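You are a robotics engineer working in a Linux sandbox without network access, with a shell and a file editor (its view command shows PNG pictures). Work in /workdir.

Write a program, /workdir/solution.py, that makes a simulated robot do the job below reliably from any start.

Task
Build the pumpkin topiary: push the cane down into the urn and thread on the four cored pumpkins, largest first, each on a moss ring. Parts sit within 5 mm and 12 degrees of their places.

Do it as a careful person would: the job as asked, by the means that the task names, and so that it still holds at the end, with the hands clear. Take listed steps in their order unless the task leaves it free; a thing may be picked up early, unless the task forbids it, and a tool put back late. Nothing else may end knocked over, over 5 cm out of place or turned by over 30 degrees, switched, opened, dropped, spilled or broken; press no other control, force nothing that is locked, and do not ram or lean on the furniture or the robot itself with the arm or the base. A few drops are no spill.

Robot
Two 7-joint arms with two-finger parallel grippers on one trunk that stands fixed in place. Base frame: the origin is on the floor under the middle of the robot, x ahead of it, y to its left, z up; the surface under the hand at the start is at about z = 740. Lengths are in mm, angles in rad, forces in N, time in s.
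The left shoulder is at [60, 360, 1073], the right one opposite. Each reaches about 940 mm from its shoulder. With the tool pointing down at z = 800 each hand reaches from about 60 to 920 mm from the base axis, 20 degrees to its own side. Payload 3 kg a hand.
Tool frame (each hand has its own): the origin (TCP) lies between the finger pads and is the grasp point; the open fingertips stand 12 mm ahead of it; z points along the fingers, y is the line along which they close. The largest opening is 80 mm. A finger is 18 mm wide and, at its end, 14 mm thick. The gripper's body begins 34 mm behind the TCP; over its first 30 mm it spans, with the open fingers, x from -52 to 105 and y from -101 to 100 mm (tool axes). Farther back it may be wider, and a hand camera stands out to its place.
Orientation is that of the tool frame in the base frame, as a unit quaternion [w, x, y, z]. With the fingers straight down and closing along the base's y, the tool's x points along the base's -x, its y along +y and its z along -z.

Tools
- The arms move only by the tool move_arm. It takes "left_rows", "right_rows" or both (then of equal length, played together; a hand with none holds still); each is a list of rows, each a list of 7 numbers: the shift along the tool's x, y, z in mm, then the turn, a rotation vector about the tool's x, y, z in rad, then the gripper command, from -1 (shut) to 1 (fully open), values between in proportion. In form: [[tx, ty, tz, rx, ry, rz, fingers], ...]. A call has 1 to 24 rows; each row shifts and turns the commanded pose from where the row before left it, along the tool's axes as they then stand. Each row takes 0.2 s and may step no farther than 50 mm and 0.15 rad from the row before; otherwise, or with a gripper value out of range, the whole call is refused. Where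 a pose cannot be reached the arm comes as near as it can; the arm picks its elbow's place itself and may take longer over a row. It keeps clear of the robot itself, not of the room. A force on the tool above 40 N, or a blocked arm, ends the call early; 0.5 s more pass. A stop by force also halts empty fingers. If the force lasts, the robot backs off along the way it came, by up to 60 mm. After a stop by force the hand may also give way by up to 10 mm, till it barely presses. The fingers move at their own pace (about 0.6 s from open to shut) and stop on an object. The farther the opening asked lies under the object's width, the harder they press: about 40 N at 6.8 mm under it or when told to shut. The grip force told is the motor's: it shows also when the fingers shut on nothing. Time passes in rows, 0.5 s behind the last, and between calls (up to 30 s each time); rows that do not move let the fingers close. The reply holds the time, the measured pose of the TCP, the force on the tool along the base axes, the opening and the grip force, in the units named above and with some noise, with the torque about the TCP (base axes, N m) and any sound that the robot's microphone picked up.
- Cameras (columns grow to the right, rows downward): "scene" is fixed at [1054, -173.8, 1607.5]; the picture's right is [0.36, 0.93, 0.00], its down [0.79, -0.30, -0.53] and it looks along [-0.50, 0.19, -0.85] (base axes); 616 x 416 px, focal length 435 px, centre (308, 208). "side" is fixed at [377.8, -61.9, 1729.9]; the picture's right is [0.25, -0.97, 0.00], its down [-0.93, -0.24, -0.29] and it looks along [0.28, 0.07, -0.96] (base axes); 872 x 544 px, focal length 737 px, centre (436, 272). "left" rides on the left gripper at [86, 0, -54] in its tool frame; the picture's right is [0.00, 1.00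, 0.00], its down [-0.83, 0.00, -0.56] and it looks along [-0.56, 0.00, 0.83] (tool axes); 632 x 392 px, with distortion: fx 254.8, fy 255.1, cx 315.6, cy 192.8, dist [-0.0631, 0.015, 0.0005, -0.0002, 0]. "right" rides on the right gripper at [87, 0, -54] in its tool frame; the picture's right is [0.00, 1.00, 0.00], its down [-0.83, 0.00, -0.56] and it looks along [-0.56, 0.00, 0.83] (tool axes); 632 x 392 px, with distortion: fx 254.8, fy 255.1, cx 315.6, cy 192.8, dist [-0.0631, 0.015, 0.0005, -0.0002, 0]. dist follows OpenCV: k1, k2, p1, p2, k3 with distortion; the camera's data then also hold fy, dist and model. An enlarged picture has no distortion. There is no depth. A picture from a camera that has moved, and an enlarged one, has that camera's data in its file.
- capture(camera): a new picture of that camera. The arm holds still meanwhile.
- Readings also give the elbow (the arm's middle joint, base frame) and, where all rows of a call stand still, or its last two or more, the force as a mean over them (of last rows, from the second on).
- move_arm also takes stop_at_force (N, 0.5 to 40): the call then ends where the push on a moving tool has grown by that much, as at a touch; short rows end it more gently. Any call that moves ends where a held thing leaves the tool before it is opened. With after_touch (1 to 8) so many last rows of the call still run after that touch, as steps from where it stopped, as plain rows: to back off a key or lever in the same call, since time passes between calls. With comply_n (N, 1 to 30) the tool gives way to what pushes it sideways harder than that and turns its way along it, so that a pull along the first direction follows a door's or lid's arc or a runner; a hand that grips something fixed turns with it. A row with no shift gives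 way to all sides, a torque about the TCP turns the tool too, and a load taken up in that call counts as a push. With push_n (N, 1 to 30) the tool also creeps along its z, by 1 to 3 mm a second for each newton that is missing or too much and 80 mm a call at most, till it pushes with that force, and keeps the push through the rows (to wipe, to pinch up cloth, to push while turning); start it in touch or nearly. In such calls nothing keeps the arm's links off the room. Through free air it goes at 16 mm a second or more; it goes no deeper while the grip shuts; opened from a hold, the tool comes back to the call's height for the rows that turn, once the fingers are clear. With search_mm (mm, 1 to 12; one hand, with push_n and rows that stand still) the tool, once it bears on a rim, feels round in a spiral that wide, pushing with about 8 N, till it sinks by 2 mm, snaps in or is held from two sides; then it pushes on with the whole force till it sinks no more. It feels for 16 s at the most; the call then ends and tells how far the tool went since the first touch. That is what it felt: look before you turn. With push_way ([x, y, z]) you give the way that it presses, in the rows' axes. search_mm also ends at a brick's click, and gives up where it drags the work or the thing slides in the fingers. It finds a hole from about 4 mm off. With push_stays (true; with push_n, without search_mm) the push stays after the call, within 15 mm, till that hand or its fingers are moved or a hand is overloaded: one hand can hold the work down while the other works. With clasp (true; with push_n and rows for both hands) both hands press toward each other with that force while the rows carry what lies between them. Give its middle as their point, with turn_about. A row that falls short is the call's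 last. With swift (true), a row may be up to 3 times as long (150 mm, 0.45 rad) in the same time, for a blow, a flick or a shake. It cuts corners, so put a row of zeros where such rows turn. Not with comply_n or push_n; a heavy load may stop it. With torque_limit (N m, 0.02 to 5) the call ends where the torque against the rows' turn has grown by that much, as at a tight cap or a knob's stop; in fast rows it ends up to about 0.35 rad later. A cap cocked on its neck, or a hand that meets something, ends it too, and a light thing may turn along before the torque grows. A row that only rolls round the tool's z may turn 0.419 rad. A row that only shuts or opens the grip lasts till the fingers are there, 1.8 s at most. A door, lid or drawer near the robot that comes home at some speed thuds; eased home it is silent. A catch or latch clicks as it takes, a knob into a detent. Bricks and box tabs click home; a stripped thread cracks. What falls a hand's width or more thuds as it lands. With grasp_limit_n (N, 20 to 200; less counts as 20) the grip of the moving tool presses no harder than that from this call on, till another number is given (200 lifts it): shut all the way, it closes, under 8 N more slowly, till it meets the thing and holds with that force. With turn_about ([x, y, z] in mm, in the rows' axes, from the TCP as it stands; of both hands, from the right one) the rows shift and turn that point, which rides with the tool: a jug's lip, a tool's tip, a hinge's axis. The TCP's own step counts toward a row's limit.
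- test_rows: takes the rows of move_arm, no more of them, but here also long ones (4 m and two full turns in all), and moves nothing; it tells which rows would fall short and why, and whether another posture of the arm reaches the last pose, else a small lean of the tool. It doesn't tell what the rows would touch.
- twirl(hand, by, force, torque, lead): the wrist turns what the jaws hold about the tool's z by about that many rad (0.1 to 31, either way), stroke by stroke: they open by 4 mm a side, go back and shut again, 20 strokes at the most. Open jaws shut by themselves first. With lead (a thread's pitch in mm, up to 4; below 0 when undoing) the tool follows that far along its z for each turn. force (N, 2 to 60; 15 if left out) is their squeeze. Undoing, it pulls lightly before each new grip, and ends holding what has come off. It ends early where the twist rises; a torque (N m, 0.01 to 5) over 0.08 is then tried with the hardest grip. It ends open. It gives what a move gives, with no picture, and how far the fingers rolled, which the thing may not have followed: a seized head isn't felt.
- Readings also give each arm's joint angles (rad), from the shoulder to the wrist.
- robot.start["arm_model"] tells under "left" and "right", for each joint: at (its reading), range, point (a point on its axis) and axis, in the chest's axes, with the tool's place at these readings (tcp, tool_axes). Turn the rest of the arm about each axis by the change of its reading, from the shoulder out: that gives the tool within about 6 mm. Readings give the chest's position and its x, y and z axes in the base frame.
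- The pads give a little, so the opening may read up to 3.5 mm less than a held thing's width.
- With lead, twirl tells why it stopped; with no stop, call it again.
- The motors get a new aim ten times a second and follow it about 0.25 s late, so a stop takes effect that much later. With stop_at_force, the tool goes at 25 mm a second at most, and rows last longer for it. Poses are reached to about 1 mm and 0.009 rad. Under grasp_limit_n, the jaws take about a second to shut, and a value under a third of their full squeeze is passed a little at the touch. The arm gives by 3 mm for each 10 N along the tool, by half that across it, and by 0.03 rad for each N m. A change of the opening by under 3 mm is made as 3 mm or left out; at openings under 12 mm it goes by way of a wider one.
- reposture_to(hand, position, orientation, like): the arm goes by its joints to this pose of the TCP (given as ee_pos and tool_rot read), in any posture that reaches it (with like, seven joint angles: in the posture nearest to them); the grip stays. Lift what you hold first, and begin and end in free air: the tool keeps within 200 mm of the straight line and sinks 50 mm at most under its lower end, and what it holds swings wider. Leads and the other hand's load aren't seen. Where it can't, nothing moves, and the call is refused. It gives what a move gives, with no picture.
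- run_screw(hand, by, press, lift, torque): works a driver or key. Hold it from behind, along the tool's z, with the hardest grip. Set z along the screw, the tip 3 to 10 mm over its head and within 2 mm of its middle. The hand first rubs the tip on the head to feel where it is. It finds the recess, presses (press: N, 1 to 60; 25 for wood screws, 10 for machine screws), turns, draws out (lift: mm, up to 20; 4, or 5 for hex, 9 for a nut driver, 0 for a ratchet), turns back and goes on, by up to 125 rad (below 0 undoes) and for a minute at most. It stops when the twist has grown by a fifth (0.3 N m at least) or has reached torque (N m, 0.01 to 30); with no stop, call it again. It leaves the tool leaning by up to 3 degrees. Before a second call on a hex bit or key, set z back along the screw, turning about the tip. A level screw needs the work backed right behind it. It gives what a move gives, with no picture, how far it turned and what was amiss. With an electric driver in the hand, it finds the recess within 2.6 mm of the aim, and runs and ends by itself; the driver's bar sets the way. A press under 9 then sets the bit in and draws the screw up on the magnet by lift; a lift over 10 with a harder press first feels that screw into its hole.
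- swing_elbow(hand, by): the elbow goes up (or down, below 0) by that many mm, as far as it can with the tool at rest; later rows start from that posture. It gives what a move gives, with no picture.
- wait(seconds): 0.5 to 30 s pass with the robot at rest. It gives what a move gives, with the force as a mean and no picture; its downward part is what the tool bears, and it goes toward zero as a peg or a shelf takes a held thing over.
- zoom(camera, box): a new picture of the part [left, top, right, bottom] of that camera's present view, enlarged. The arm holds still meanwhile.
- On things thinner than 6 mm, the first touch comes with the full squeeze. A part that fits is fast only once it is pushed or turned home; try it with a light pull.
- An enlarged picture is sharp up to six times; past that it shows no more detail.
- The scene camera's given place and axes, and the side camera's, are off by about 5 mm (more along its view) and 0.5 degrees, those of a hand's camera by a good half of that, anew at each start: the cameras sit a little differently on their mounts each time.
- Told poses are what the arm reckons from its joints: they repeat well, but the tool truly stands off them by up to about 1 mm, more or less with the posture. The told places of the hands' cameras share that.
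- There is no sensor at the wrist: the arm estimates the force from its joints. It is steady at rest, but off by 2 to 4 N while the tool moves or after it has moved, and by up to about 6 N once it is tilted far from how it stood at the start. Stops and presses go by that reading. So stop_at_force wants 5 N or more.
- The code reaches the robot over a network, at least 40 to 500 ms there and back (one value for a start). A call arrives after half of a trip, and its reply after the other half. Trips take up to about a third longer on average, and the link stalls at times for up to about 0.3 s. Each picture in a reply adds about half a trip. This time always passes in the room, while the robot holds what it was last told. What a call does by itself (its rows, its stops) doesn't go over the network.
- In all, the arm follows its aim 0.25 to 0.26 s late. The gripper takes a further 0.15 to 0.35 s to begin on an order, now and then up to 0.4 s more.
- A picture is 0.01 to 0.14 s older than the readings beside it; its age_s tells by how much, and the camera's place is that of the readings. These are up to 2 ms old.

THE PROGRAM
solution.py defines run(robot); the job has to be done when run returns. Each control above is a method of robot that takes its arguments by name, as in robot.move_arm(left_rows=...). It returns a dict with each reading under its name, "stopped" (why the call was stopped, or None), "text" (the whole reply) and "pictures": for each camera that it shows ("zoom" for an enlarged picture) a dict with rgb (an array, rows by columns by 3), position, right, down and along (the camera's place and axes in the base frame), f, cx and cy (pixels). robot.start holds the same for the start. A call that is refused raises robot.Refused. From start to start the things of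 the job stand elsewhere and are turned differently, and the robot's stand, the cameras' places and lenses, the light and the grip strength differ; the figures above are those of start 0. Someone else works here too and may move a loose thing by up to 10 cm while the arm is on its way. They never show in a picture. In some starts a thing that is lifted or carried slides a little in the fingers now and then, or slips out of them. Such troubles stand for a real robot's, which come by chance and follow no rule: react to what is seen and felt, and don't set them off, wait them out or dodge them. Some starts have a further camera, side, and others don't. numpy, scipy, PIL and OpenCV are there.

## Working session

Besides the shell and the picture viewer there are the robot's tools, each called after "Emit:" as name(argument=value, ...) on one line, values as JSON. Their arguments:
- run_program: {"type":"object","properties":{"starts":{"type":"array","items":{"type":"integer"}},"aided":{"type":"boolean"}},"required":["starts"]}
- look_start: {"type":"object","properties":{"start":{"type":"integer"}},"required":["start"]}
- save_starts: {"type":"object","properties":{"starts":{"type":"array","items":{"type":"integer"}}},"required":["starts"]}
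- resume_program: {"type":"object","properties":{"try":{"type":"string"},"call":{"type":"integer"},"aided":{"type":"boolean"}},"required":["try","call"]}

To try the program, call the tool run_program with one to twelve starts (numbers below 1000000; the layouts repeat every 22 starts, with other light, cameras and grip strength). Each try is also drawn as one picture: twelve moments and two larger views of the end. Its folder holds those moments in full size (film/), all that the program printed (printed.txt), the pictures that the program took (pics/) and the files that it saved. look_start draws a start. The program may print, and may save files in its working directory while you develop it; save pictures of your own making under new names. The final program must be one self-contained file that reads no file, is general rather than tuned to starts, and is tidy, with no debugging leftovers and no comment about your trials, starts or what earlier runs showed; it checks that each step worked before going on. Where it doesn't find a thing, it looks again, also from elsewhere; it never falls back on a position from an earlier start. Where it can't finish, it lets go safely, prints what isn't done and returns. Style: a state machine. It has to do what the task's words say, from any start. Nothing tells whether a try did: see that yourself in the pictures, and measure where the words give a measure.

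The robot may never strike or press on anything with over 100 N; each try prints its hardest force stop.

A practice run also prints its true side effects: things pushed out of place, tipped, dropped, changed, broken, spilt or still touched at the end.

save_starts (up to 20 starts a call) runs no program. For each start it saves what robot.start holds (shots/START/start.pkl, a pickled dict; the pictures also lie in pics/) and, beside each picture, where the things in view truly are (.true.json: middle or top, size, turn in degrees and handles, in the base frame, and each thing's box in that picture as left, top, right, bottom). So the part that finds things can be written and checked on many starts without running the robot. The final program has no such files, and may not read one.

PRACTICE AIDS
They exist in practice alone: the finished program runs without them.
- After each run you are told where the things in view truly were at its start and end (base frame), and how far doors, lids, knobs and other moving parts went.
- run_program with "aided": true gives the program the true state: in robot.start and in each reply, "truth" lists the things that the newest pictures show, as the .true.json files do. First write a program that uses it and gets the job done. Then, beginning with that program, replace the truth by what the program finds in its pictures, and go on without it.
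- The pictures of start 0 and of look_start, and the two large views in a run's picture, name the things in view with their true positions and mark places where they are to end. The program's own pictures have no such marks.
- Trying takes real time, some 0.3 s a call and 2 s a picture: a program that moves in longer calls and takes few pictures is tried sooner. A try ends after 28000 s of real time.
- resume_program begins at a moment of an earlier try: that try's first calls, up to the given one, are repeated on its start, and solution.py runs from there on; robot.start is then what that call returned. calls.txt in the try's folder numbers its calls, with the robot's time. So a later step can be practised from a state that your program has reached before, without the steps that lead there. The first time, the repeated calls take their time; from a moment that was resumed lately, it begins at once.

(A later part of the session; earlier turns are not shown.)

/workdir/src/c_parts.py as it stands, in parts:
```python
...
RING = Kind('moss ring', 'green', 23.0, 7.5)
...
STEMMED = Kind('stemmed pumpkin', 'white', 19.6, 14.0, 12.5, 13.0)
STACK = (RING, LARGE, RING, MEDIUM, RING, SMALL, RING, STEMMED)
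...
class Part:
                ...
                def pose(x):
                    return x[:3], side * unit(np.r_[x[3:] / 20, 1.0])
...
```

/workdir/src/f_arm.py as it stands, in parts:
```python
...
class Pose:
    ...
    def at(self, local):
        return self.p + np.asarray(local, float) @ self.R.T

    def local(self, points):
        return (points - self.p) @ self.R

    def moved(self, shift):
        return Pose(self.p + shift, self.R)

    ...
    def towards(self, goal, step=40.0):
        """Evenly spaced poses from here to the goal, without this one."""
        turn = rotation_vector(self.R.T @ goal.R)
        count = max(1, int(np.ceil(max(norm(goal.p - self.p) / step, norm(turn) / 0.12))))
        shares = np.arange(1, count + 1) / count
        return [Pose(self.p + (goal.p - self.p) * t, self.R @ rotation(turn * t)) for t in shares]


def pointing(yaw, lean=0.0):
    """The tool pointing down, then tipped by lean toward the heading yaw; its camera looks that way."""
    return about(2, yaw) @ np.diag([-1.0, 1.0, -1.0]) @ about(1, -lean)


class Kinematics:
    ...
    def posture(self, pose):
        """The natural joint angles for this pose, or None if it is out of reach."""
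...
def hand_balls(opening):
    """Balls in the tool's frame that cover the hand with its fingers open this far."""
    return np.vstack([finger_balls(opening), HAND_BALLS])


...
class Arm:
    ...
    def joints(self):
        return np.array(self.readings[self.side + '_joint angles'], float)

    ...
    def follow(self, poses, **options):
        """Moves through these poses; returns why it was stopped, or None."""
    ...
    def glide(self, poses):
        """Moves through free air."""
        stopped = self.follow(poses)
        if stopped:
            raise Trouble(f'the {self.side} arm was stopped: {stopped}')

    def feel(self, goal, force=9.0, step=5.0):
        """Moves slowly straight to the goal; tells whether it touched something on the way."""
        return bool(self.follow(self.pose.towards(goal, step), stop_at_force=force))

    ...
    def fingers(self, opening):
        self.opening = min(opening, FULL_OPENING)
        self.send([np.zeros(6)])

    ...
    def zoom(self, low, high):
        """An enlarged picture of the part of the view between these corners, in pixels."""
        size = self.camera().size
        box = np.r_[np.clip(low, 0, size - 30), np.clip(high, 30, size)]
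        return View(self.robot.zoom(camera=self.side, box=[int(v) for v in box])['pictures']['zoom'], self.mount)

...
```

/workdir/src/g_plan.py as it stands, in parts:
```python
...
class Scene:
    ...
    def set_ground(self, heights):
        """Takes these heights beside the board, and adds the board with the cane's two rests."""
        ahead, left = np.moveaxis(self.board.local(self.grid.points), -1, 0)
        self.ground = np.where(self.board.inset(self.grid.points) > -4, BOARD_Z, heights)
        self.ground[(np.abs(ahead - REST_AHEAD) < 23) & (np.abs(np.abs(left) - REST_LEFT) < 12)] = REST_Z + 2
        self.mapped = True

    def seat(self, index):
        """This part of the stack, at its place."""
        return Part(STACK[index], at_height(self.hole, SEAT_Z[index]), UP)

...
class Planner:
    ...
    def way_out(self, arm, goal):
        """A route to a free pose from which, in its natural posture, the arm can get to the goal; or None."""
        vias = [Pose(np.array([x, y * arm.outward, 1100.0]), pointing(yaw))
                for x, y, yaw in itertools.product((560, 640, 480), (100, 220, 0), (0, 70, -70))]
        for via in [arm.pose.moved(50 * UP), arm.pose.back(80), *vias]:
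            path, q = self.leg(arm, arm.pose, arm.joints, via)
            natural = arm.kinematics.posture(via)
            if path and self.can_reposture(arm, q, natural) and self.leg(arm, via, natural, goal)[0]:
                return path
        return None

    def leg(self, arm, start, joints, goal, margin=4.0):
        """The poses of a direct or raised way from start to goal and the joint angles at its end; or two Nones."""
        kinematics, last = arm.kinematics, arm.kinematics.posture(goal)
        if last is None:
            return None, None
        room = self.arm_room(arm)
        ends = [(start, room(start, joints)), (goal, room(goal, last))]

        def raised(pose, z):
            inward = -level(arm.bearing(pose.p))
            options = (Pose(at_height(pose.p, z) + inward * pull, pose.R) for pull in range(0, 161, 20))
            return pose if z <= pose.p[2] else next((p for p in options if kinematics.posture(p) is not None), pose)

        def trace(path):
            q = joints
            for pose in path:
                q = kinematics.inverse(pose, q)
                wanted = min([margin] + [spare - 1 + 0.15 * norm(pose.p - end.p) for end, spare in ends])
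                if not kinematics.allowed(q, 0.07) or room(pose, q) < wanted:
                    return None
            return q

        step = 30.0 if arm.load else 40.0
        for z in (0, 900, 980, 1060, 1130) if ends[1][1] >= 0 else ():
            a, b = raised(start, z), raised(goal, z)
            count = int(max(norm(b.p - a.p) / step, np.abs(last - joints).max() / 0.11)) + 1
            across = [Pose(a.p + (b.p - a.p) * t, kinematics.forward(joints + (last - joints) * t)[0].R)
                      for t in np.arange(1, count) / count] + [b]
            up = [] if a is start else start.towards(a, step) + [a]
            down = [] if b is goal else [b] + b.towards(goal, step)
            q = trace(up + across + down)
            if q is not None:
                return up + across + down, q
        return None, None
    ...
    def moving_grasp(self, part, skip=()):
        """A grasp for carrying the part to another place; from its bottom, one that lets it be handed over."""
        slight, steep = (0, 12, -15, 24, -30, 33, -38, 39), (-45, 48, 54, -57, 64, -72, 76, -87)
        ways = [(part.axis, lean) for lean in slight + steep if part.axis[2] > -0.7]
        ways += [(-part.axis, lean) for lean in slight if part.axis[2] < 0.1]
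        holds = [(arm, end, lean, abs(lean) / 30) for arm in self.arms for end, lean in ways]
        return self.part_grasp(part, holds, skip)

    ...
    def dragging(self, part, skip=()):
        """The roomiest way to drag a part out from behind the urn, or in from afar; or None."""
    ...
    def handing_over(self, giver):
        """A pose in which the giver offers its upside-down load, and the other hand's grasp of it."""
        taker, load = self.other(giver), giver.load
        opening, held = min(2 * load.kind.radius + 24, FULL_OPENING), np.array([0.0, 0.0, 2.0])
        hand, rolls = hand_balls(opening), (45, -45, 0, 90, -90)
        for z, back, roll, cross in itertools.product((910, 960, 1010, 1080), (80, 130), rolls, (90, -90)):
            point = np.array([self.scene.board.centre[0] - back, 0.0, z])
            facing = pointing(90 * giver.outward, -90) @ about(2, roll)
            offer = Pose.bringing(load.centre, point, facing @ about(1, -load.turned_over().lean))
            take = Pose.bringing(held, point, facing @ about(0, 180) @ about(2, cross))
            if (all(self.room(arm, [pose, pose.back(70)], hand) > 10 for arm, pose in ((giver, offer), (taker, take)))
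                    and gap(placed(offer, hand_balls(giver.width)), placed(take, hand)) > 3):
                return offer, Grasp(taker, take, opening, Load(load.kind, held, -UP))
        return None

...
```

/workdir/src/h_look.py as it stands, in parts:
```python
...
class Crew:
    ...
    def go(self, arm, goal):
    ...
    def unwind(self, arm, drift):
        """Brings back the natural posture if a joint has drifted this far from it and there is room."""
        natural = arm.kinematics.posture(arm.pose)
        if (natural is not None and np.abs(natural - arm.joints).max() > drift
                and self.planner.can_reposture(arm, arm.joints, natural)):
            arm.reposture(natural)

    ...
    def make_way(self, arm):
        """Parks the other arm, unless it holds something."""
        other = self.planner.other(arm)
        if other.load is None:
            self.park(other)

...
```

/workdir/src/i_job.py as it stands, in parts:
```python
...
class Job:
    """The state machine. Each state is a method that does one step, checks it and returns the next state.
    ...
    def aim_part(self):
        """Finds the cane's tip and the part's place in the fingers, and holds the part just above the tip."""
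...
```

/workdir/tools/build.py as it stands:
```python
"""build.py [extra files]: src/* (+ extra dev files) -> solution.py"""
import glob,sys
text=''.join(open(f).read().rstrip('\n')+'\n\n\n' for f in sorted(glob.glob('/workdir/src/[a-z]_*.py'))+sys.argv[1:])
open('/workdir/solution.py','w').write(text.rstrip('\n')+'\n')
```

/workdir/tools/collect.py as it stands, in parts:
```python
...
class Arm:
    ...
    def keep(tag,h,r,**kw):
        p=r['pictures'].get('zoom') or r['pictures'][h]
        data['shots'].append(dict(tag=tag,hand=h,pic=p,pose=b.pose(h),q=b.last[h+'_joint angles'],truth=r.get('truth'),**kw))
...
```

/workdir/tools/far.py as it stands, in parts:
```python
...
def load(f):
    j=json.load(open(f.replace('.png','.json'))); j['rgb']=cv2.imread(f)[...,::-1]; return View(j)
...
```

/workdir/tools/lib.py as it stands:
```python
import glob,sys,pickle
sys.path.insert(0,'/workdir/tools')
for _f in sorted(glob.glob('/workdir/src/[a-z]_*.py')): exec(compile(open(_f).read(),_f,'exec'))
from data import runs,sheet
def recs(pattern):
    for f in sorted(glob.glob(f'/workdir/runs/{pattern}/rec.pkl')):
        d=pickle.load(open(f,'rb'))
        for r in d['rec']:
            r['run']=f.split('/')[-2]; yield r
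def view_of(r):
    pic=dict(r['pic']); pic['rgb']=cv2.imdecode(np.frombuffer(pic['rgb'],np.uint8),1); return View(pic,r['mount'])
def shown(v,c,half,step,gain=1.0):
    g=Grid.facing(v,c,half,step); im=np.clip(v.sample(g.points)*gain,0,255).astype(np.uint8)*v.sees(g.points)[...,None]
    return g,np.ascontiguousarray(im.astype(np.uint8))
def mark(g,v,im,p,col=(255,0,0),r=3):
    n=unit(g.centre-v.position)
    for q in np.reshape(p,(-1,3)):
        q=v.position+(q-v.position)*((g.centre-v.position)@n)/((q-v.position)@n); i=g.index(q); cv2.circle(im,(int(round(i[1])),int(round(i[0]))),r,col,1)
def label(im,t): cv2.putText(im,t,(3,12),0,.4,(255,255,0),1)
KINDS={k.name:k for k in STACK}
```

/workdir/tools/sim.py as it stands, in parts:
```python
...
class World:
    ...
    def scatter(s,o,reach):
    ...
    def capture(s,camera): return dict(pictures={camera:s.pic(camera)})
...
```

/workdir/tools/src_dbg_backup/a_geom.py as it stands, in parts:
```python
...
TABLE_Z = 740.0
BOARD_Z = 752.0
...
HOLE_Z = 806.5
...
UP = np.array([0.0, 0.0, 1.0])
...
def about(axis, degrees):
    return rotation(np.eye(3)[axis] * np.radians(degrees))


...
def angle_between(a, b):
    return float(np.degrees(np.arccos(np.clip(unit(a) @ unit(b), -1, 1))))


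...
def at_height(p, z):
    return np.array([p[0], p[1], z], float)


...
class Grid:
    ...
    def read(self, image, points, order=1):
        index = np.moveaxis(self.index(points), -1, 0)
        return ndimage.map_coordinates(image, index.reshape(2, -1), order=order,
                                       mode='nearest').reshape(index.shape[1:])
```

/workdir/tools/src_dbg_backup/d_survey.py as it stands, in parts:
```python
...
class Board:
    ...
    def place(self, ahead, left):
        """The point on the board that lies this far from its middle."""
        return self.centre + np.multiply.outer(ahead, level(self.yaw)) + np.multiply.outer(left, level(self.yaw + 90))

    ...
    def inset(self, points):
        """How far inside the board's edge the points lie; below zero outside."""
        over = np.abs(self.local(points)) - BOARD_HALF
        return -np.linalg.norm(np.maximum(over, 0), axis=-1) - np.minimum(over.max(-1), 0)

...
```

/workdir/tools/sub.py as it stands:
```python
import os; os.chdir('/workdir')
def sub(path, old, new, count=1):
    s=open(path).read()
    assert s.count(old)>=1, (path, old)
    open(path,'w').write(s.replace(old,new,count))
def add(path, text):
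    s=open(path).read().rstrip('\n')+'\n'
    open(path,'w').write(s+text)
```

```bash
cd /workdir && python3 - <<'E'
import pickle
st=pickle.load(open('shots/18/start.pkl','rb'))
lens={s:{k:v for k,v in st['pictures'][s].items() if k!='rgb'} for s in('left','right')}
import numpy as np
def plain(o):
    if isinstance(o,dict): return {k:plain(v) for k,v in o.items()}
    if isinstance(o,(list,tuple,np.ndarray)): return [plain(v) for v in o]
    return o.item() if hasattr(o,'item') else o
open('tools/resume_head.py','w').write(f'''
_MODEL={plain(st['arm_model'])!r}
_LENS={plain(lens)!r}
class _Proxy:
    def __init__(self, robot):
        self.r = robot; self.Refused = robot.Refused
        self.start = dict(robot.start, arm_model=_MODEL, pictures={{s: dict(l, rgb=np.zeros((392, 632, 3), np.uint8)) for s, l in _LENS.items()}})
    def __getattr__(self, n): return getattr(self.r, n)
''')
E
cat > tools/exp_far.py <<'E'
np.set_printoptions(precision=1, suppress=True, linewidth=200)
def run(robot):
    job = Job(_Proxy(robot)); S = job.scene; P = job.planner
    S.board = Board(np.array([715, -60, BOARD_Z]), 0.0); L = S.board.local(S.grid.points); dd = 100 - np.hypot(L[..., 0] - 255, (L[..., 1] + 15))
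    S.set_ground(np.where(dd > 0, TABLE_Z + np.minimum(28 + .7 * dd, 85), TABLE_Z)); S.hole = np.array([761, -152, HOLE_Z]); S.standing = True; S.stacked = 6
    ring = Part(RING, np.array([893, 41, 747.5]), UP, True); S.parts = [ring, Part(STEMMED, np.array([702, 35, 766.]), UP, True)]
    def where():
        tr = robot.capture(camera='scene')['truth']; n = min((x for x in tr if x['name'][:2] == 'mo'), key=lambda x: x['centre'][2]); return np.array(n['centre'], float), n['tilt']
    for straight in (0.75, 0.5, 0.5, 0.5):
        for a in job.arms: a.kinematics.low[3] = straight
        g = P.moving_grasp(ring); print('grasp', g and g.load.lean)
        if g: break
        drag = P.dragging(ring)
        if drag is None: print('no drag'); continue
        arm = drag.arm; f = lambda: np.array(arm.readings[arm.side + '_contact_force'])
        corners = np.array(list(itertools.product((-9, 9), (-14, 14), [12.0]))); c = corners[(corners @ drag.pose.R[2]).argmin()]
        print(straight, 'hook', drag.pose.at(c) - ring.centre, c, 'shift', drag.shift, 'slant', angle_between(drag.pose.R[:, 2], -UP), 'q4', arm.kinematics.posture(drag.pose)[3])
        try:
            job.crew.make_way(arm); arm.fingers(0); job.crew.go(arm, drag.approach); job.crew.unwind(arm, 0.1)
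            print(' in', arm.feel(drag.pose.moved(25 * UP)), arm.pose.p - drag.pose.p, f(), arm.joints[3])
            print(' down', arm.feel(drag.pose.moved(-4 * UP), force=7.0, step=2.5), arm.pose.at(c) - ring.centre, f(), arm.joints[3])
            robot.zoom(camera='left', box=[230, 200, 400, 380])
            hooked = arm.pose.moved(-2 * UP)
            print(' drag', arm.follow([hooked] + hooked.towards(hooked.moved(drag.shift), 6.0)), arm.pose.at(c) - ring.centre, f())
            arm.glide([arm.pose.moved(20 * UP), drag.approach])
        except Trouble as e: print(e)
        now, tilt = where(); print(' moved', now - ring.centre, tilt); ring.centre = at_height(now, 747.5)
E
python3 tools/build.py tools/resume_head.py tools/exp_far.py
```

```text
(no output)
```

Emit:
resume_program(try="030_start1030", call=538, aided=true)

```text
start 1030: the program ran to its end; ended at 937 s after 21 calls; force stops 0; side effects: none; picture: runs/031_start1030/film.png
truly, at the start (base frame, mm): iron urn middle [761.0, -152.0, 782.0], turned -179.0 degrees; moss ring middle [765.0, 212.0, 755.0], turned -2.0 degrees; large cored pumpkin middle [717.0, -44.0, 771.0], turned 164.0 degrees; moss ring middle [670.0, -133.0, 759.0], turned -176.0 degrees; medium cored pumpkin middle [782.0, 118.0, 769.0], turned -103.0 degrees; moss ring middle [861.0, -259.0, 755.0], turned 91.0 degrees; small cored pumpkin middle [669.0, 260.0, 756.0], turned -43.0 degrees; moss ring middle [575.0, -228.0, 757.0], turned -103.0 degrees; stemmed cored pumpkin middle [702.0, 35.0, 771.0], turned -171.0 degrees; garden cane middle [615.0, -60.0, 768.0], turned 155.0 degrees; index card middle [836.0, 590.0, 881.0], turned -90.0 degrees; topiary board middle [715.0, -60.0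, 754.0], turned -90.0 degrees
truly, at the end (base frame, mm): iron urn middle [761.0, -152.0, 782.0], turned -179.0 degrees; moss ring middle [876.0, 51.0, 747.0], turned -31.0 degrees; large cored pumpkin middle [761.0, -152.0, 842.0], turned -65.0 degrees; moss ring middle [761.0, -153.0, 869.0], turned -40.0 degrees; medium cored pumpkin middle [761.0, -152.0, 894.0], turned 159.0 degrees; moss ring middle [761.0, -154.0, 919.0], turned -130.0 degrees; small cored pumpkin middle [761.0, -154.0, 942.0], turned 165.0 degrees; moss ring middle [761.0, -151.0, 815.0], turned 169.0 degrees; stemmed cored pumpkin middle [702.0, 35.0, 771.0], turned -171.0 degrees; garden cane middle [761.0, -153.0, 879.0], turned 68.0 degrees; topiary board middle [715.0, -60.0, 754.0], turned -90.0 degrees; orange t-shirt middle [977.0, -76.0, 766.0], its own corners (two of the hem, then the upper outer ends) [[995.0, -84.0, 741.0], [961.0, -26.0, 741.0], [939.0, 10.0, 745.0], [1043.0, -149.0, 741.0]], the middle of its top edge [977.0, 38.0, 741.0], 24% lying open
grasp None
0.75 hook [-7.5 10.6  3.5] [-9. 14. 12.] shift [-43.   61.4   0. ] slant 39.57504227884806 q4 0.7670256271092611
 in False [-0.6 -0.3 24.1] [ 0.1 -1.1  1.2] 0.873
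 down True [-6.  10.9  7.2] [0.8 0.  2. ] 0.761
 drag None [-49.4  72.5   4.6] [ 0.8 -0.2 -0.6]
 moved [ 4.   0.  -0.5] 180
grasp None
0.5 hook [0.  0.  3.5] [ -9. -14.  12.] shift [-70.5  25.7   0. ] slant 49.117607890900004 q4 0.6073118815784395
 in False [-0.7 -0.8 25.4] [-1.  -0.5 -0.3] 0.78
 down True [ 0.4 -0.1  5.6] [ 0.2 -1.6  1.2] 0.588
 drag None [-70.   26.2   3.9] [ 0.3 -2.1  0.1]
 moved [-21.   10.   -0.5] 180
grasp -29.999999999999996
```

```bash
cd /workdir; cp tools/final_v1.py solution.py; cat tools/carry.py; cat tools/sim.py; cat tools/simall.sh; nproc
```

```text
exec(open('/workdir/tools/lib.py').read())
import re
np.set_printoptions(precision=0,suppress=True,linewidth=200)
for f in sorted(sum((glob.glob(f'/workdir/runs/{r}_*') for r in sys.argv[1:]),[])):
    d=pickle.load(open(f+'/rec.pkl','rb')); B=Board(*[r['board'] for r in d['rec'] if r['board']][-1])
    L=[l.split() for l in open(f+'/log.txt') if l[0].isdigit()]; spans=[]
    for a,b,c in zip(L,L[1:],L[2:]):
        if a[1]=='pick' and a[2]!='TROUBLE': spans.append((int(a[0]),int(c[0]),b[1]))
    last={}; worst=[]
    pts={s:[] for s in spans}
    for n,side,q,p,rot,rows,t in d['moves']:
        w,x,y,z=rot; P=Pose(np.array(p,float),Rotation.from_quat([x,y,z,w]).as_matrix())
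        sp=[s for s in spans if s[0]+4<n<=s[1]]
        if sp and rows and side in last:
            Q=last[side]
            for r in rows:
                Q=Pose(Q.at(r[:3]),Q.R@rotation(r[3:6])); pts[sp[0]].append(Q.p)
        last[side]=P
    out=[]
    for s,p in pts.items():
        if p:
            p=np.array(p); i=B.inset(p); k=i.argmin()
            if i[k]<-15: out.append((s[2][:5],int(i[k]),B.local(p[k]).round().tolist(),int(p[k][2])))
    print(f[-12:],len(spans),out)
"""Offline kinematic run of the whole Job with truth in place of vision.  sim.py [-v] layout[:seed] ..."""
import sys; ARGS=sys.argv[1:]; sys.argv=sys.argv[:1]
_n=__name__; __name__='sim'
exec(open('/workdir/tools/plantest.py').read())
import io,collections
VERBOSE='-v' in ARGS
W=None
class World:
    Refused=type('Refused',(Exception,),{})
    def __init__(s,layout,seed):
        s.rng=np.random.default_rng(seed*100+layout); s.S,_,arms=setup(layout); s.start=dict(arms[0].robot.start); s.rd=dict(s.start)
        s.K={a.side:a.kinematics for a in arms}; s.held={}; s.cane=s.S.lying.copy(); s.standing=False; s.stack=[]; s.parts=s.S.parts
        s.pslip=0.12*(seed%3==1); s.pmove=0.1*(seed%3==2); s.t=0; s.calls=0; s.pics=0; s.notes=[]; s.job=None; s.slid=False
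        s.pose={h:Arm(s,h,s.rd).pose for h in s.K}; s.q={h:np.array(s.rd[h+'_joint angles']) for h in s.K}; s.w={h:80. for h in s.K}
    def reply(s,stopped=None):
        s.calls+=1; r=dict(stopped=stopped,text='',time_s=s.t)
        for h in s.K:
            x=Rotation.from_matrix(s.pose[h].R).as_quat(); r.update({h+'_ee_pos':list(s.pose[h].p),h+'_tool_rot':[x[3],*x[:3]],h+'_joint angles':list(s.q[h]),h+'_grip_width':s.w[h]})
        return r
    def carry(s):
        for h,(o,a,b) in s.held.items():
            if o=='cane': s.cane=s.pose[h].at(a)
            else: o.centre,o.axis=s.pose[h].at(a),s.pose[h].R@b
    def scatter(s,o,reach):
        B=s.S.board
        for k in range(999):
            if o=='cane':
                c=at_height(s.cane.mean(0),0)+np.r_[s.rng.uniform(-1,1,2)*(reach+k/5),BOARD_Z+4]; d=level(s.rng.uniform(0,360))*111.5; pts=np.linspace(c-d,c+d,12); r=6
            else:
                c=at_height(o.centre,0)+np.r_[s.rng.uniform(-1,1,2)*(reach+k/5),0]; pts=c[None]; r=o.kind.radius
            others=[(p.centre,p.kind.radius) for p in s.parts if p is not o]+[(s.S.hole,48)]+[(B.place(REST_AHEAD,y),17) for y in(-62,62)]+([] if s.standing or o=='cane' else [(p,5) for p in np.linspace(*s.cane,12)])
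            if B.inset(pts).min()>5 and all(np.linalg.norm((pts-p)[:,:2],axis=1).min()>r+q+2 for p,q in others): break
        if o=='cane': s.cane=np.array([c-d,c+d])
        else: o.centre,o.flat=at_height(c,BOARD_Z+o.kind.half),True; o.axis=UP*(np.sign(o.axis[2]) if reach>60 or o.kind in(RING,STEMMED) else s.rng.choice([1,1,-1]))
    def move_arm(s,left_rows=None,right_rows=None,stop_at_force=None):
        h='left' if left_rows else 'right'; K=s.K[h]; cmd=s.pose[h]; rows=left_rows or right_rows; s.t+=.8
        drop=s.rng.integers(len(rows)) if h in s.held and len(rows)>8 and not stop_at_force and s.pose[h].p[2]<1000 and s.rng.random()<s.pslip and norm((s.pose[h].p-s.S.hole)[:2])>60 else -1
        for i,row in enumerate(rows):
            assert norm(row[:3])<=50 and norm(row[3:6])<=.15,row
            s.t+=max(.2,norm(row[:3])/25) if stop_at_force else .2
            cmd=Pose(cmd.at(row[:3]),cmd.R@rotation(row[3:6])); q=K.inverse(cmd,s.q[h])
            if q is None or (q<K.low-K.SPARE-[0,0,0,.25,0,0,0]).any() or (q>K.high+K.SPARE).any():
                s.notes.append(f'SHORT {s.state} {h} {None if q is None else q.round(2)}'); continue
            s.q[h],s.pose[h]=q,cmd; s.carry()
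            if i==drop:
                o=s.held.pop(h)[0]; s.scatter(o,40); s.w[h]=0; s.notes.append('slip'); return s.reply('the held thing left the tool')
        want=(rows[-1][6]+1)*40; P=s.pose[h]
        if h in s.held and want>s.w[h]:
            o=s.held.pop(h)[0]
            if any(x[0] is o for x in s.held.values()): pass
            elif o=='cane': s.standing=norm((s.cane.mean(0)-s.S.hole)[:2])<5
            elif s.standing and norm((o.centre-s.S.hole)[:2])<5:
                s.parts.remove(o); o.centre=at_height(s.S.hole,SEAT_Z[len(s.stack)]); s.stack.append(o); assert o.axis[2]>.9
            else: o.centre,o.axis,o.flat=at_height(o.centre,BOARD_Z+o.kind.half),UP*(1 if o.kind is RING else np.sign(o.axis[2])),True
        if h not in s.held:
            s.w[h]=want
            if want==0:
                o=next((p for p in s.parts if norm(p.centre-P.p)<15),None); d=unit(s.cane[1]-s.cane[0])
                if o: s.held[h]=(o,P.local(o.centre),o.axis@P.R); s.w[h]=2*o.kind.radius-1
                elif norm(np.cross(P.p-s.cane[0],d))<12: s.held[h]=('cane',P.local(s.cane),None); s.w[h]=6.7
        if s.state in('approach_part','approach_cane') and s.rng.random()<s.pmove/2:
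            o=next((p for p in s.parts if s.job.part and norm(p.centre-s.job.part.centre)<9),'cane' if s.state=='approach_cane' else None)
            if o: s.scatter(o,70); s.notes.append('moved')
        return s.reply()
    def reposture_to(s,hand,position,orientation,like): s.q[hand]=np.array(like); s.t+=1; return s.reply()
    def pic(s,camera):
        P=s.pose[camera]; r,d,a=(P.R@CAMERA_AXES).T; s.pics+=1; s.t+=.3
        return dict(s.start['pictures'][camera],position=P.at(CAMERA_AT),right=r,down=d,along=a)
    def capture(s,camera): return dict(pictures={camera:s.pic(camera)})
    def zoom(s,camera,box): return dict(pictures=dict(zoom=s.pic(camera)))
def find_board(v): return W.S.board
def find_urns(v,b): return [W.S.hole+[3,2,1.5]]
def find_hole(v,g): return W.S.hole.copy()
def find_rim(v,g,r): return at_height(W.S.hole,URN_RIM_Z)
def fit_mount(s,known=None): W.notes.append(f'cal{len(s)}'); return np.zeros(6),W.S.hole,0
def cloth_heights(*a): return W.S.ground.copy()
def find_parts(v,b): return [Part(p.kind,p.centre+[2,2,0],UP,measured=False) for p in W.parts if any(x.sees(p.centre,20) for x in v)]
def find_lying_cane(v,b): return W.cane+[2,0,-3]
def trace_outline(v,g,colour,least=.8):
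    p=next((p for p in W.parts if p.kind.colour==colour and norm(p.centre-g)<25),None)
    return p and types.SimpleNamespace(p=p,hole=1 if abs(unit(v.position-p.centre)@p.axis)>.55 else None,stem=None)
def fit_part(o,c,b):
    p=o[0].p; W.notes+=[f'weak{len(o)}']*(not p.flat and (len(o)<3 or not any(x.hole for x in o) and c!='green'))
    return Part(p.kind,p.centre+np.r_[W.rng.normal(0,.6,2),0 if p.flat else W.rng.normal(0,.7)],p.axis if p.flat else unit(p.axis+W.rng.normal(0,.03,3)),p.flat)
def spot_part(v,part,reach): return next((p.centre for p in W.parts+W.stack if p.kind is part.kind and norm(p.centre-part.centre)<reach),None)
def groove_pattern(*a): return 1
def confirm_part(v,p): return spot_part(v,p,4)
def same_pattern(a,b): return True
def find_tip(v,g): return at_height(W.S.hole,CANE_TOP_Z) if W.standing else None
def trace_cane(v,a,b,slack):
    e=W.cane if (W.cane[1]-W.cane[0])@(b-a)>0 else W.cane[::-1]; d=unit(e[1]-e[0])
    if max(norm(np.cross(p-e[0],d)) for p in(a,b))>slack+6: return None
    return np.array([at_height(W.S.hole,807),at_height(W.S.hole,990.5)]) if W.standing else e
def _wrap(name):
    f=getattr(Job,name)
    @functools.wraps(f)
    def g(self):
        W.state=name; W.states[name]+=1; t=W.t
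        try: return f(self)
        finally:
            W.times[name]+=W.t-t
            if VERBOSE: sys.stderr.write(f'{W.t:.0f} {name} {self.part and (self.part.kind.name,self.part.centre)}\n')
    setattr(Job,name,g)
import inspect as _i
for _k,_f in list(vars(Job).items()):
    if callable(_f) and _k not in('run','__init__','approach','grip') and len(_i.signature(_f).parameters)==1: _wrap(_k)
_drag=Job.drag
def _dr(self):
    c=self.part.centre.copy(); sh=self.grasp.shift; r=_drag(self); o=min(W.parts,key=lambda p:norm(p.centre-c)); o.centre=at_height(o.centre+.7*sh,BOARD_Z+o.kind.half); o.flat=True; o.axis=UP*np.sign(o.axis[2]); W.notes.append('drag'); return r
_dr.__name__='drag'; Job.drag=_dr
_det=Planner.way_out
def _d(self,arm,goal): r=_det(self,arm,goal); W.notes.append(f'detour:{W.state}:{r is not None}'); return r
Planner.way_out=_d
def simulate(layout,seed):
    global W
    W=World(layout,seed); W.states=collections.Counter(); W.times=collections.Counter(); W.job=Job(W); out=io.StringIO(); t0=time.process_time()
    with contextlib.redirect_stdout(out): W.job.run()
    ok=[p.kind for p in W.stack]==list(STACK); lines=collections.Counter(out.getvalue().split('\n')[:-2])
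    print(f'{layout}:{seed}','ok' if ok else 'FAIL',f't={W.t:.0f} calls={W.calls} pics={W.pics} cpu={time.process_time()-t0:.0f} moves={W.states["set_down"]}',
          ' '.join(f'{k}x{v}' if v>1 else k for k,v in collections.Counter(W.notes).items())[:300],{k:v for k,v in lines.items() if 'lost what' not in k and 'no longer' not in k} or '',flush=True)
if _n=='__main__':
    for a in ARGS:
        if a!='-v': simulate(*map(int,(a+':0').split(':')[:2]))
#!/bin/bash
# simall.sh seed...  : all layouts offline on two processes
export OMP_NUM_THREADS=1 OPENBLAS_NUM_THREADS=1
a=""; b=""
for s in "$@"; do for l in 0 2 4 6 8 10 12 14 16 18 20; do a="$a $l:$s"; b="$b $((l+1)):$s"; done; done
python3 /workdir/tools/sim.py $a > /tmp/sim1.txt 2>&1 & python3 /workdir/tools/sim.py $b > /tmp/sim2.txt 2>&1; wait
cat /tmp/sim1.txt /tmp/sim2.txt
2
```

```bash
cd /workdir && cat > tools/simflip.py <<'E'
"""Hand-overs with the stack standing: where is the load carried?  simflip.py layout[:seed] ..."""
import sys; _A=sys.argv[1:]; sys.argv=sys.argv[:1]; __name__='x'
exec(open('/workdir/tools/sim.py').read())
_carry=World.carry
def carry(s):
    _carry(s)
    for h,(o,a,b) in s.held.items():
        if o!='cane': s.track.append((s.state,*s.S.board.local(o.centre),o.centre[2]-BOARD_Z,s.S.board.inset(o.centre)))
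World.carry=carry
class Done(Exception): pass
def flip(layout,seed):
    global W
    W=World(layout,seed*3); W.track=[]; W.states=collections.Counter(); W.times=collections.Counter(); W.job=J=Job(W); out=io.StringIO(); t0=time.process_time()
    n=int(W.rng.choice([1,3,5,7])); keep=list(STACK[n:]); parts=[]
    for p in W.parts:
        if p.kind in keep: keep.remove(p.kind); parts.append(p)
    W.parts[:]=parts; W.standing=True; W.stack=[W.S.seat(i) for i in range(n)]
    o=next(p for p in parts if p.kind is STACK[n]); o.centre=W.S.hole.copy(); W.scatter(o,150); o.axis=-UP
    S=J.scene; S.board,S.hole,S.standing,S.stacked=W.S.board,W.S.hole,True,n; S.set_ground(W.S.ground.copy()); S.parts=[copy.copy(p) for p in parts]
    J.survey=J.take_stock
    def stop(): raise Done
    J.aim_part=stop; J.aim_part.__name__='aim'
    with contextlib.redirect_stdout(out):
        try: J.run(); ok=False
        except Done: ok=True
    T=np.array([t[1:] for t in W.track]) if W.track else np.zeros((1,4)); high=T[T[:,2]>90] if (T[:,2]>90).any() else T
    risk=np.exp(-np.maximum(T[:,0]+170,0)/(0.3*T[:,2]+1)).sum()
    print(f'{layout}:{seed}','ok' if ok else 'FAIL',n,f'rows={len(T)} top={T[:,2].max():.0f} inset={high[:,3].min():.0f} ahead={high[:,0].min():.0f} risk={risk:.1f} cpu={time.process_time()-t0:.0f}',
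          ' '.join(k for k in W.notes),out.getvalue().replace('\n','; ')[:200],flush=True)
for a in _A: flip(*map(int,(a+':0').split(':')[:2]))
E
cat > tools/flipall.sh <<'E'
#!/bin/bash
export OMP_NUM_THREADS=1 OPENBLAS_NUM_THREADS=1
a=""; b=""
for s in "$@"; do for l in 0 2 4 6 8 10 12 14 16 18 20; do a="$a $l:$s"; b="$b $((l+1)):$s"; done; done
python3 /workdir/tools/simflip.py $a > /tmp/f1.txt 2>&1 & python3 /workdir/tools/simflip.py $b > /tmp/f2.txt 2>&1; wait
cat /tmp/f1.txt /tmp/f2.txt
E
time bash tools/flipall.sh 0 1 | cut -c1-220
```

```text
0:0 ok 7 rows=155 top=378 inset=5 ahead=-130 risk=62.1 cpu=2  
2:0 ok 7 rows=163 top=308 inset=55 ahead=-80 risk=28.5 cpu=2  
4:0 ok 5 rows=152 top=228 inset=57 ahead=-78 risk=19.3 cpu=2  
6:0 ok 3 rows=140 top=228 inset=55 ahead=-80 risk=16.6 cpu=2  
8:0 ok 5 rows=168 top=228 inset=55 ahead=-80 risk=24.3 cpu=2  
10:0 ok 7 rows=144 top=308 inset=57 ahead=-78 risk=19.9 cpu=1  
12:0 ok 5 rows=149 top=308 inset=55 ahead=-80 risk=27.8 cpu=1  
14:0 ok 1 rows=151 top=228 inset=29 ahead=-106 risk=21.5 cpu=1  
16:0 ok 5 rows=169 top=308 inset=0 ahead=-135 risk=59.1 cpu=1  
18:0 ok 7 rows=142 top=377 inset=27 ahead=-80 risk=20.0 cpu=3  
20:0 ok 7 rows=138 top=308 inset=6 ahead=-129 risk=42.5 cpu=1  
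0:1 ok 1 rows=170 top=228 inset=5 ahead=-130 risk=54.6 cpu=1  
2:1 ok 7 rows=149 top=308 inset=55 ahead=-80 risk=21.4 cpu=1  
4:1 ok 7 rows=147 top=308 inset=57 ahead=-78 risk=18.8 cpu=3  
6:1 ok 7 rows=149 top=228 inset=55 ahead=-80 risk=19.3 cpu=1  
8:1 ok 5 rows=184 top=228 inset=55 ahead=-80 risk=21.0 cpu=3  
10:1 ok 1 rows=173 top=228 inset=7 ahead=-128 risk=50.4 cpu=3  
12:1 ok 1 rows=147 top=228 inset=31 ahead=-104 risk=21.3 cpu=1  
14:1 ok 3 rows=157 top=307 inset=34 ahead=-78 risk=18.1 cpu=3  
16:1 ok 1 rows=183 top=308 inset=0 ahead=-135 risk=70.5 cpu=1  
18:1 ok 1 rows=130 top=346 inset=-20 ahead=-155 risk=22.8 cpu=2 detour:approach_part:True detour:turn_over:True 
20:1 ok 3 rows=156 top=378 inset=6 ahead=-129 risk=57.4 cpu=4 detour:turn_over:True 
1:0 ok 3 rows=172 top=308 inset=54 ahead=-81 risk=27.6 cpu=2  
3:0 ok 7 rows=152 top=308 inset=55 ahead=-80 risk=21.2 cpu=2  
5:0 ok 5 rows=221 top=378 inset=-20 ahead=-155 risk=100.1 cpu=15 drag detour:turn_over:True 
7:0 ok 7 rows=162 top=308 inset=4 ahead=-131 risk=50.9 cpu=3  
9:0 ok 3 rows=165 top=378 inset=49 ahead=-80 risk=24.7 cpu=4  
11:0 ok 1 rows=152 top=308 inset=55 ahead=-80 risk=24.1 cpu=1  
13:0 ok 7 rows=162 top=308 inset=55 ahead=-80 risk=22.8 cpu=2  
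15:0 ok 7 rows=147 top=308 inset=48 ahead=-87 risk=24.6 cpu=2  
17:0 ok 5 rows=139 top=328 inset=-1 ahead=-136 risk=64.2 cpu=3 detour:examine:True 
19:0 ok 5 rows=148 top=228 inset=34 ahead=-82 risk=16.3 cpu=2  
21:0 ok 3 rows=163 top=308 inset=57 ahead=-78 risk=25.8 cpu=1  
1:1 ok 1 rows=129 top=158 inset=54 ahead=-81 risk=13.9 cpu=1  
3:1 ok 3 rows=160 top=308 inset=55 ahead=-80 risk=21.2 cpu=2  
5:1 ok 3 rows=174 top=228 inset=5 ahead=-130 risk=54.3 cpu=1  
7:1 ok 7 rows=158 top=308 inset=4 ahead=-131 risk=51.9 cpu=6 drag 
9:1 ok 5 rows=185 top=308 inset=5 ahead=-130 risk=62.8 cpu=2  
11:1 ok 3 rows=151 top=378 inset=55 ahead=-80 risk=21.4 cpu=2 detour:approach_part:True 
13:1 ok 3 rows=154 top=228 inset=55 ahead=-80 risk=19.5 cpu=1  
15:1 ok 5 rows=149 top=308 inset=13 ahead=-87 risk=19.2 cpu=1  
17:1 ok 1 rows=136 top=328 inset=-1 ahead=-136 risk=65.7 cpu=2 detour:examine:True 
19:1 ok 7 rows=140 top=378 inset=48 ahead=-87 risk=25.9 cpu=1  
21:1 ok 3 rows=147 top=308 inset=57 ahead=-78 risk=20.5 cpu=1  
real	1m0.352s
user	1m40.996s
sys	0m0.812s
```

```bash
cd /workdir && cp -r src /tmp/src_v1 && cat > /tmp/e.py <<'E'
exec(open('/workdir/tools/sub.py').read())
G='src/g_plan.py'
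sub(G,'''        """A pose in which the giver offers its upside-down load, and the other hand's grasp of it."""
''','''        """A pose in which the giver offers its upside-down load, and the other hand's grasp of it.

        The place is as low and as far inside the board as may be, so that a fall there does little harm.
        """
''')
sub(G,'''        hand, rolls = hand_balls(opening), (45, -45, 0, 90, -90)
        for z, back, roll, cross in itertools.product((910, 960, 1010, 1080), (80, 130), rolls, (90, -90)):
            point = np.array([self.scene.board.centre[0] - back, 0.0, z])
            facing = pointing(90 * giver.outward, -90) @ about(2, roll)
''','''        hand, rolls = hand_balls(opening), (45, -45, 0, 90, -90)
        places = itertools.product((0, -30, -60, -90, -130), range(-180, 181, 45), (125, 160, 200, 250, 330))
        places = sorted(places, key=lambda place: place[2] / min(170 + place[0], 330 - abs(place[1])))
        for (ahead, left, height), turn, roll, cross in itertools.product(places, (0, 25, -25), rolls, (90, -90)):
            point = self.scene.board.place(ahead, left) + height * UP
            facing = pointing(90 * giver.outward + turn, -90) @ about(2, roll)
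''')
E
python3 /tmp/e.py && time bash tools/flipall.sh 0 | cut -c1-220
```

```text
0:0 ok 7 rows=156 top=330 inset=47 ahead=-88 risk=24.5 cpu=8  
2:0 ok 7 rows=153 top=308 inset=78 ahead=-57 risk=18.6 cpu=4  
4:0 ok 5 rows=171 top=228 inset=59 ahead=-76 risk=16.1 cpu=4  
6:0 ok 3 rows=152 top=228 inset=63 ahead=-72 risk=9.1 cpu=4  
8:0 ok 5 rows=176 top=228 inset=78 ahead=-57 risk=11.3 cpu=3  
10:0 ok 7 rows=141 top=308 inset=86 ahead=-49 risk=9.4 cpu=2  
12:0 ok 5 rows=169 top=308 inset=63 ahead=-72 risk=25.2 cpu=9  
14:0 ok 1 rows=152 top=228 inset=29 ahead=-106 risk=9.4 cpu=3  
16:0 ok 5 rows=147 top=378 inset=29 ahead=-70 risk=22.4 cpu=7  
18:0 ok 7 rows=153 top=377 inset=27 ahead=-24 risk=6.6 cpu=5  
20:0 ok 7 rows=171 top=330 inset=59 ahead=-76 risk=29.6 cpu=8  
1:0 ok 3 rows=154 top=378 inset=74 ahead=-36 risk=9.9 cpu=2  
3:0 ok 7 rows=158 top=308 inset=87 ahead=-48 risk=7.9 cpu=2  
5:0 ok 5 rows=139 top=330 inset=44 ahead=-91 risk=22.2 cpu=18 drag 
7:0 ok 7 rows=178 top=377 inset=41 ahead=-37 risk=23.7 cpu=12  
9:0 ok 3 rows=169 top=378 inset=49 ahead=-74 risk=19.7 cpu=10  
11:0 ok 1 rows=138 top=308 inset=59 ahead=-76 risk=13.4 cpu=6  
13:0 ok 7 rows=145 top=308 inset=59 ahead=-38 risk=8.0 cpu=3  
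15:0 ok 7 rows=156 top=308 inset=73 ahead=-62 risk=14.4 cpu=4  
17:0 ok 5 rows=140 top=308 inset=74 ahead=-61 risk=9.7 cpu=3 detour:examine:True 
19:0 ok 5 rows=159 top=378 inset=34 ahead=-60 risk=14.5 cpu=5  
21:0 ok 3 rows=147 top=308 inset=73 ahead=-62 risk=11.3 cpu=3  
real	1m10.330s
user	2m8.132s
sys	0m0.649s
```

```bash
cd /workdir && cat > /tmp/e.py <<'E'
exec(open('/workdir/tools/sub.py').read())
G='src/g_plan.py'
sub(G,'''        """The poses of a direct or raised way from start to goal and the joint angles at its end; or two Nones."""
''','''        """The poses of a way from start to goal and the joint angles at its end; or two Nones.

        The way is direct or raised. A load is carried low over the board if it can be.
        """
''')
sub(G,'''        def trace(path):
''','''        def lowered(pose, z):
            return raised(pose, z) if z >= pose.p[2] - 40 else Pose(at_height(pose.back(65).p, z), pose.R)

        def trace(path):
''')
sub(G,'''        for z in (0, 900, 980, 1060, 1130) if ends[1][1] >= 0 else ():
            a, b = raised(start, z), raised(goal, z)
''','''        ways = [(lowered, z) for z in (840, 900) if arm.load] + [(raised, z) for z in (0, 900, 980, 1060, 1130)]
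        for brought, z in ways if ends[1][1] >= 0 else ():
            a, b = brought(start, z), brought(goal, z)
''')
sub(G,'itertools.product((560, 640, 480), (100, 220, 0)','itertools.product((640, 560, 480), (100, 220, 0)')
sub(G,'''        ways = [(part.axis, lean) for lean in slight + steep if part.axis[2] > -0.7]
        ways += [(-part.axis, lean) for lean in slight if part.axis[2] < 0.1]
        holds = [(arm, end, lean, abs(lean) / 30) for arm in self.arms for end, lean in ways]
''','''        ways = [(part.axis, lean, 0) for lean in slight + steep if part.axis[2] > -0.7]
        ways += [(-part.axis, lean, 1) for lean in slight if part.axis[2] < 0.1]
        holds = [(arm, end, lean, cost + abs(lean) / 30) for arm in self.arms for end, lean, cost in ways]
''')
E
python3 /tmp/e.py
python3 - <<'E'
exec(open('/workdir/tools/sub.py').read())
S='/workdir/tools/sim.py'
sub(S,"            else: o.centre,o.axis=s.pose[h].at(a),s.pose[h].R@b\n","            else: o.centre,o.axis=s.pose[h].at(a),s.pose[h].R@b; s.carried.append((s.state,o.centre[2]-BOARD_Z,s.S.board.inset(o.centre)))\n")
sub(S,"s.job=None; s.slid=False","s.job=None; s.slid=False; s.carried=[]")
sub(S,"""moves={W.states["set_down"]}',""","""moves={W.states["set_down"]} rows={sum(c[0]!="thread" for c in W.carried)} high={sum(c[0]!="thread" and c[1]>190 for c in W.carried)} out={sum(c[1]>110 and c[2]<0 for c in W.carried)}',""")
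E
mv src /tmp/src_new; cp -r /tmp/src_v1 src; bash tools/simall.sh 0 > /tmp/old.txt; rm -r src; mv /tmp/src_new src; bash tools/simall.sh 0 > /tmp/new.txt; paste <(cut -c1-75 /tmp/old.txt) <(cut -c1-190 /tmp/new.txt)
```

```text
0:0 ok t=610 calls=255 pics=108 cpu=19 moves=2 rows=255 high=119 out=0 cal1	0:0 ok t=642 calls=261 pics=108 cpu=10 moves=2 rows=373 high=121 out=0 cal10x2 weak2 detour:approach_part:True detour:aim_part:True 
2:0 ok t=637 calls=266 pics=109 cpu=11 moves=2 rows=261 high=87 out=7 cal10	2:0 ok t=666 calls=271 pics=109 cpu=7 moves=2 rows=376 high=67 out=7 cal10x2 weak2x2 
4:0 ok t=611 calls=259 pics=105 cpu=11 moves=1 rows=287 high=148 out=0 cal1	4:0 ok t=632 calls=263 pics=105 cpu=7 moves=1 rows=361 high=108 out=0 cal10x2 weak2 
6:0 ok t=680 calls=277 pics=109 cpu=11 moves=2 rows=362 high=209 out=0 cal1	6:0 ok t=691 calls=277 pics=109 cpu=9 moves=2 rows=417 high=206 out=0 cal10x2 weak2x2 
8:0 ok t=658 calls=274 pics=113 cpu=10 moves=3 rows=301 high=116 out=0 cal1	8:0 ok t=678 calls=279 pics=113 cpu=8 moves=3 rows=386 high=92 out=0 cal10x2 weak2x3 
10:0 ok t=606 calls=249 pics=108 cpu=8 moves=1 rows=229 high=123 out=0 cal1	10:0 ok t=626 calls=253 pics=108 cpu=6 moves=1 rows=300 high=112 out=0 cal10x2 weak4 
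12:0 ok t=564 calls=236 pics=101 cpu=7 moves=0 rows=229 high=144 out=0 cal1	12:0 ok t=579 calls=236 pics=101 cpu=6 moves=0 rows=299 high=110 out=0 cal10x2 
14:0 ok t=629 calls=253 pics=105 cpu=8 moves=1 rows=286 high=179 out=0 cal1	14:0 ok t=641 calls=254 pics=105 cpu=7 moves=1 rows=343 high=138 out=0 cal10x2 weak2 
16:0 ok t=660 calls=271 pics=107 cpu=12 moves=2 rows=348 high=144 out=0 cal	16:0 ok t=677 calls=274 pics=107 cpu=11 moves=2 rows=415 high=106 out=0 cal10x2 
18:0 ok t=755 calls=316 pics=117 cpu=11 moves=4 rows=552 high=231 out=0 cal	18:0 ok t=761 calls=313 pics=117 cpu=11 moves=4 rows=633 high=154 out=5 cal10x2 weak2x3 
20:0 ok t=673 calls=295 pics=112 cpu=9 moves=3 rows=330 high=160 out=0 cal1	20:0 ok t=688 calls=297 pics=112 cpu=10 moves=3 rows=392 high=150 out=0 cal10x2 weak2x2 
1:0 ok t=636 calls=263 pics=109 cpu=13 moves=2 rows=344 high=210 out=0 cal1	1:0 ok t=648 calls=265 pics=109 cpu=9 moves=2 rows=395 high=206 out=0 cal10x2 weak2x2 
3:0 ok t=687 calls=263 pics=109 cpu=11 moves=2 rows=464 high=352 out=0 cal1	3:0 ok t=690 calls=263 pics=109 cpu=7 moves=2 rows=479 high=352 out=0 cal10x2 weak2x2 
5:0 ok t=622 calls=249 pics=105 cpu=9 moves=1 rows=278 high=155 out=8 cal10	5:0 ok t=637 calls=252 pics=105 cpu=6 moves=1 rows=344 high=136 out=0 cal10x2 weak2 detour:approach_part:True detour:aim_part:True 
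7:0 ok t=698 calls=296 pics=112 cpu=14 moves=3 rows=335 high=181 out=0 cal1	7:0 ok t=712 calls=297 pics=112 cpu=12 moves=3 rows=402 high=176 out=0 cal10x2 weak2x2 detour:set_down:True detour:examine:True 
9:0 ok t=612 calls=256 pics=108 cpu=15 moves=2 rows=235 high=95 out=0 cal10	9:0 ok t=631 calls=257 pics=108 cpu=12 moves=2 rows=317 high=65 out=0 cal10x2 weak2 
11:0 ok t=659 calls=270 pics=109 cpu=10 moves=2 rows=288 high=137 out=0 cal	11:0 ok t=678 calls=273 pics=109 cpu=7 moves=2 rows=364 high=106 out=0 cal10x2 weak2x2 detour:approach_part:True 
13:0 ok t=648 calls=260 pics=108 cpu=9 moves=2 rows=392 high=270 out=0 cal1	13:0 ok t=657 calls=260 pics=108 cpu=7 moves=2 rows=437 high=267 out=0 cal10x2 weak2 
15:0 ok t=629 calls=254 pics=106 cpu=11 moves=1 rows=278 high=130 out=0 cal	15:0 ok t=645 calls=255 pics=106 cpu=9 moves=1 rows=356 high=67 out=0 cal10x2 detour:approach_part:True 
17:0 ok t=610 calls=240 pics=101 cpu=8 moves=0 rows=357 high=277 out=0 cal1	17:0 ok t=616 calls=240 pics=101 cpu=8 moves=0 rows=387 high=243 out=0 cal10x2 detour:aim_cane:True detour:check_stack:True detour:approach_part:True detour:aim_part:True 
19:0 ok t=593 calls=240 pics=101 cpu=6 moves=0 rows=375 high=267 out=0 cal1	19:0 ok t=602 calls=242 pics=101 cpu=6 moves=0 rows=407 high=196 out=0 cal10x2 
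21:0 ok t=584 calls=242 pics=101 cpu=6 moves=0 rows=296 high=168 out=0 cal1	21:0 ok t=598 calls=241 pics=101 cpu=6 moves=0 rows=373 high=114 out=0 cal10x2 
```

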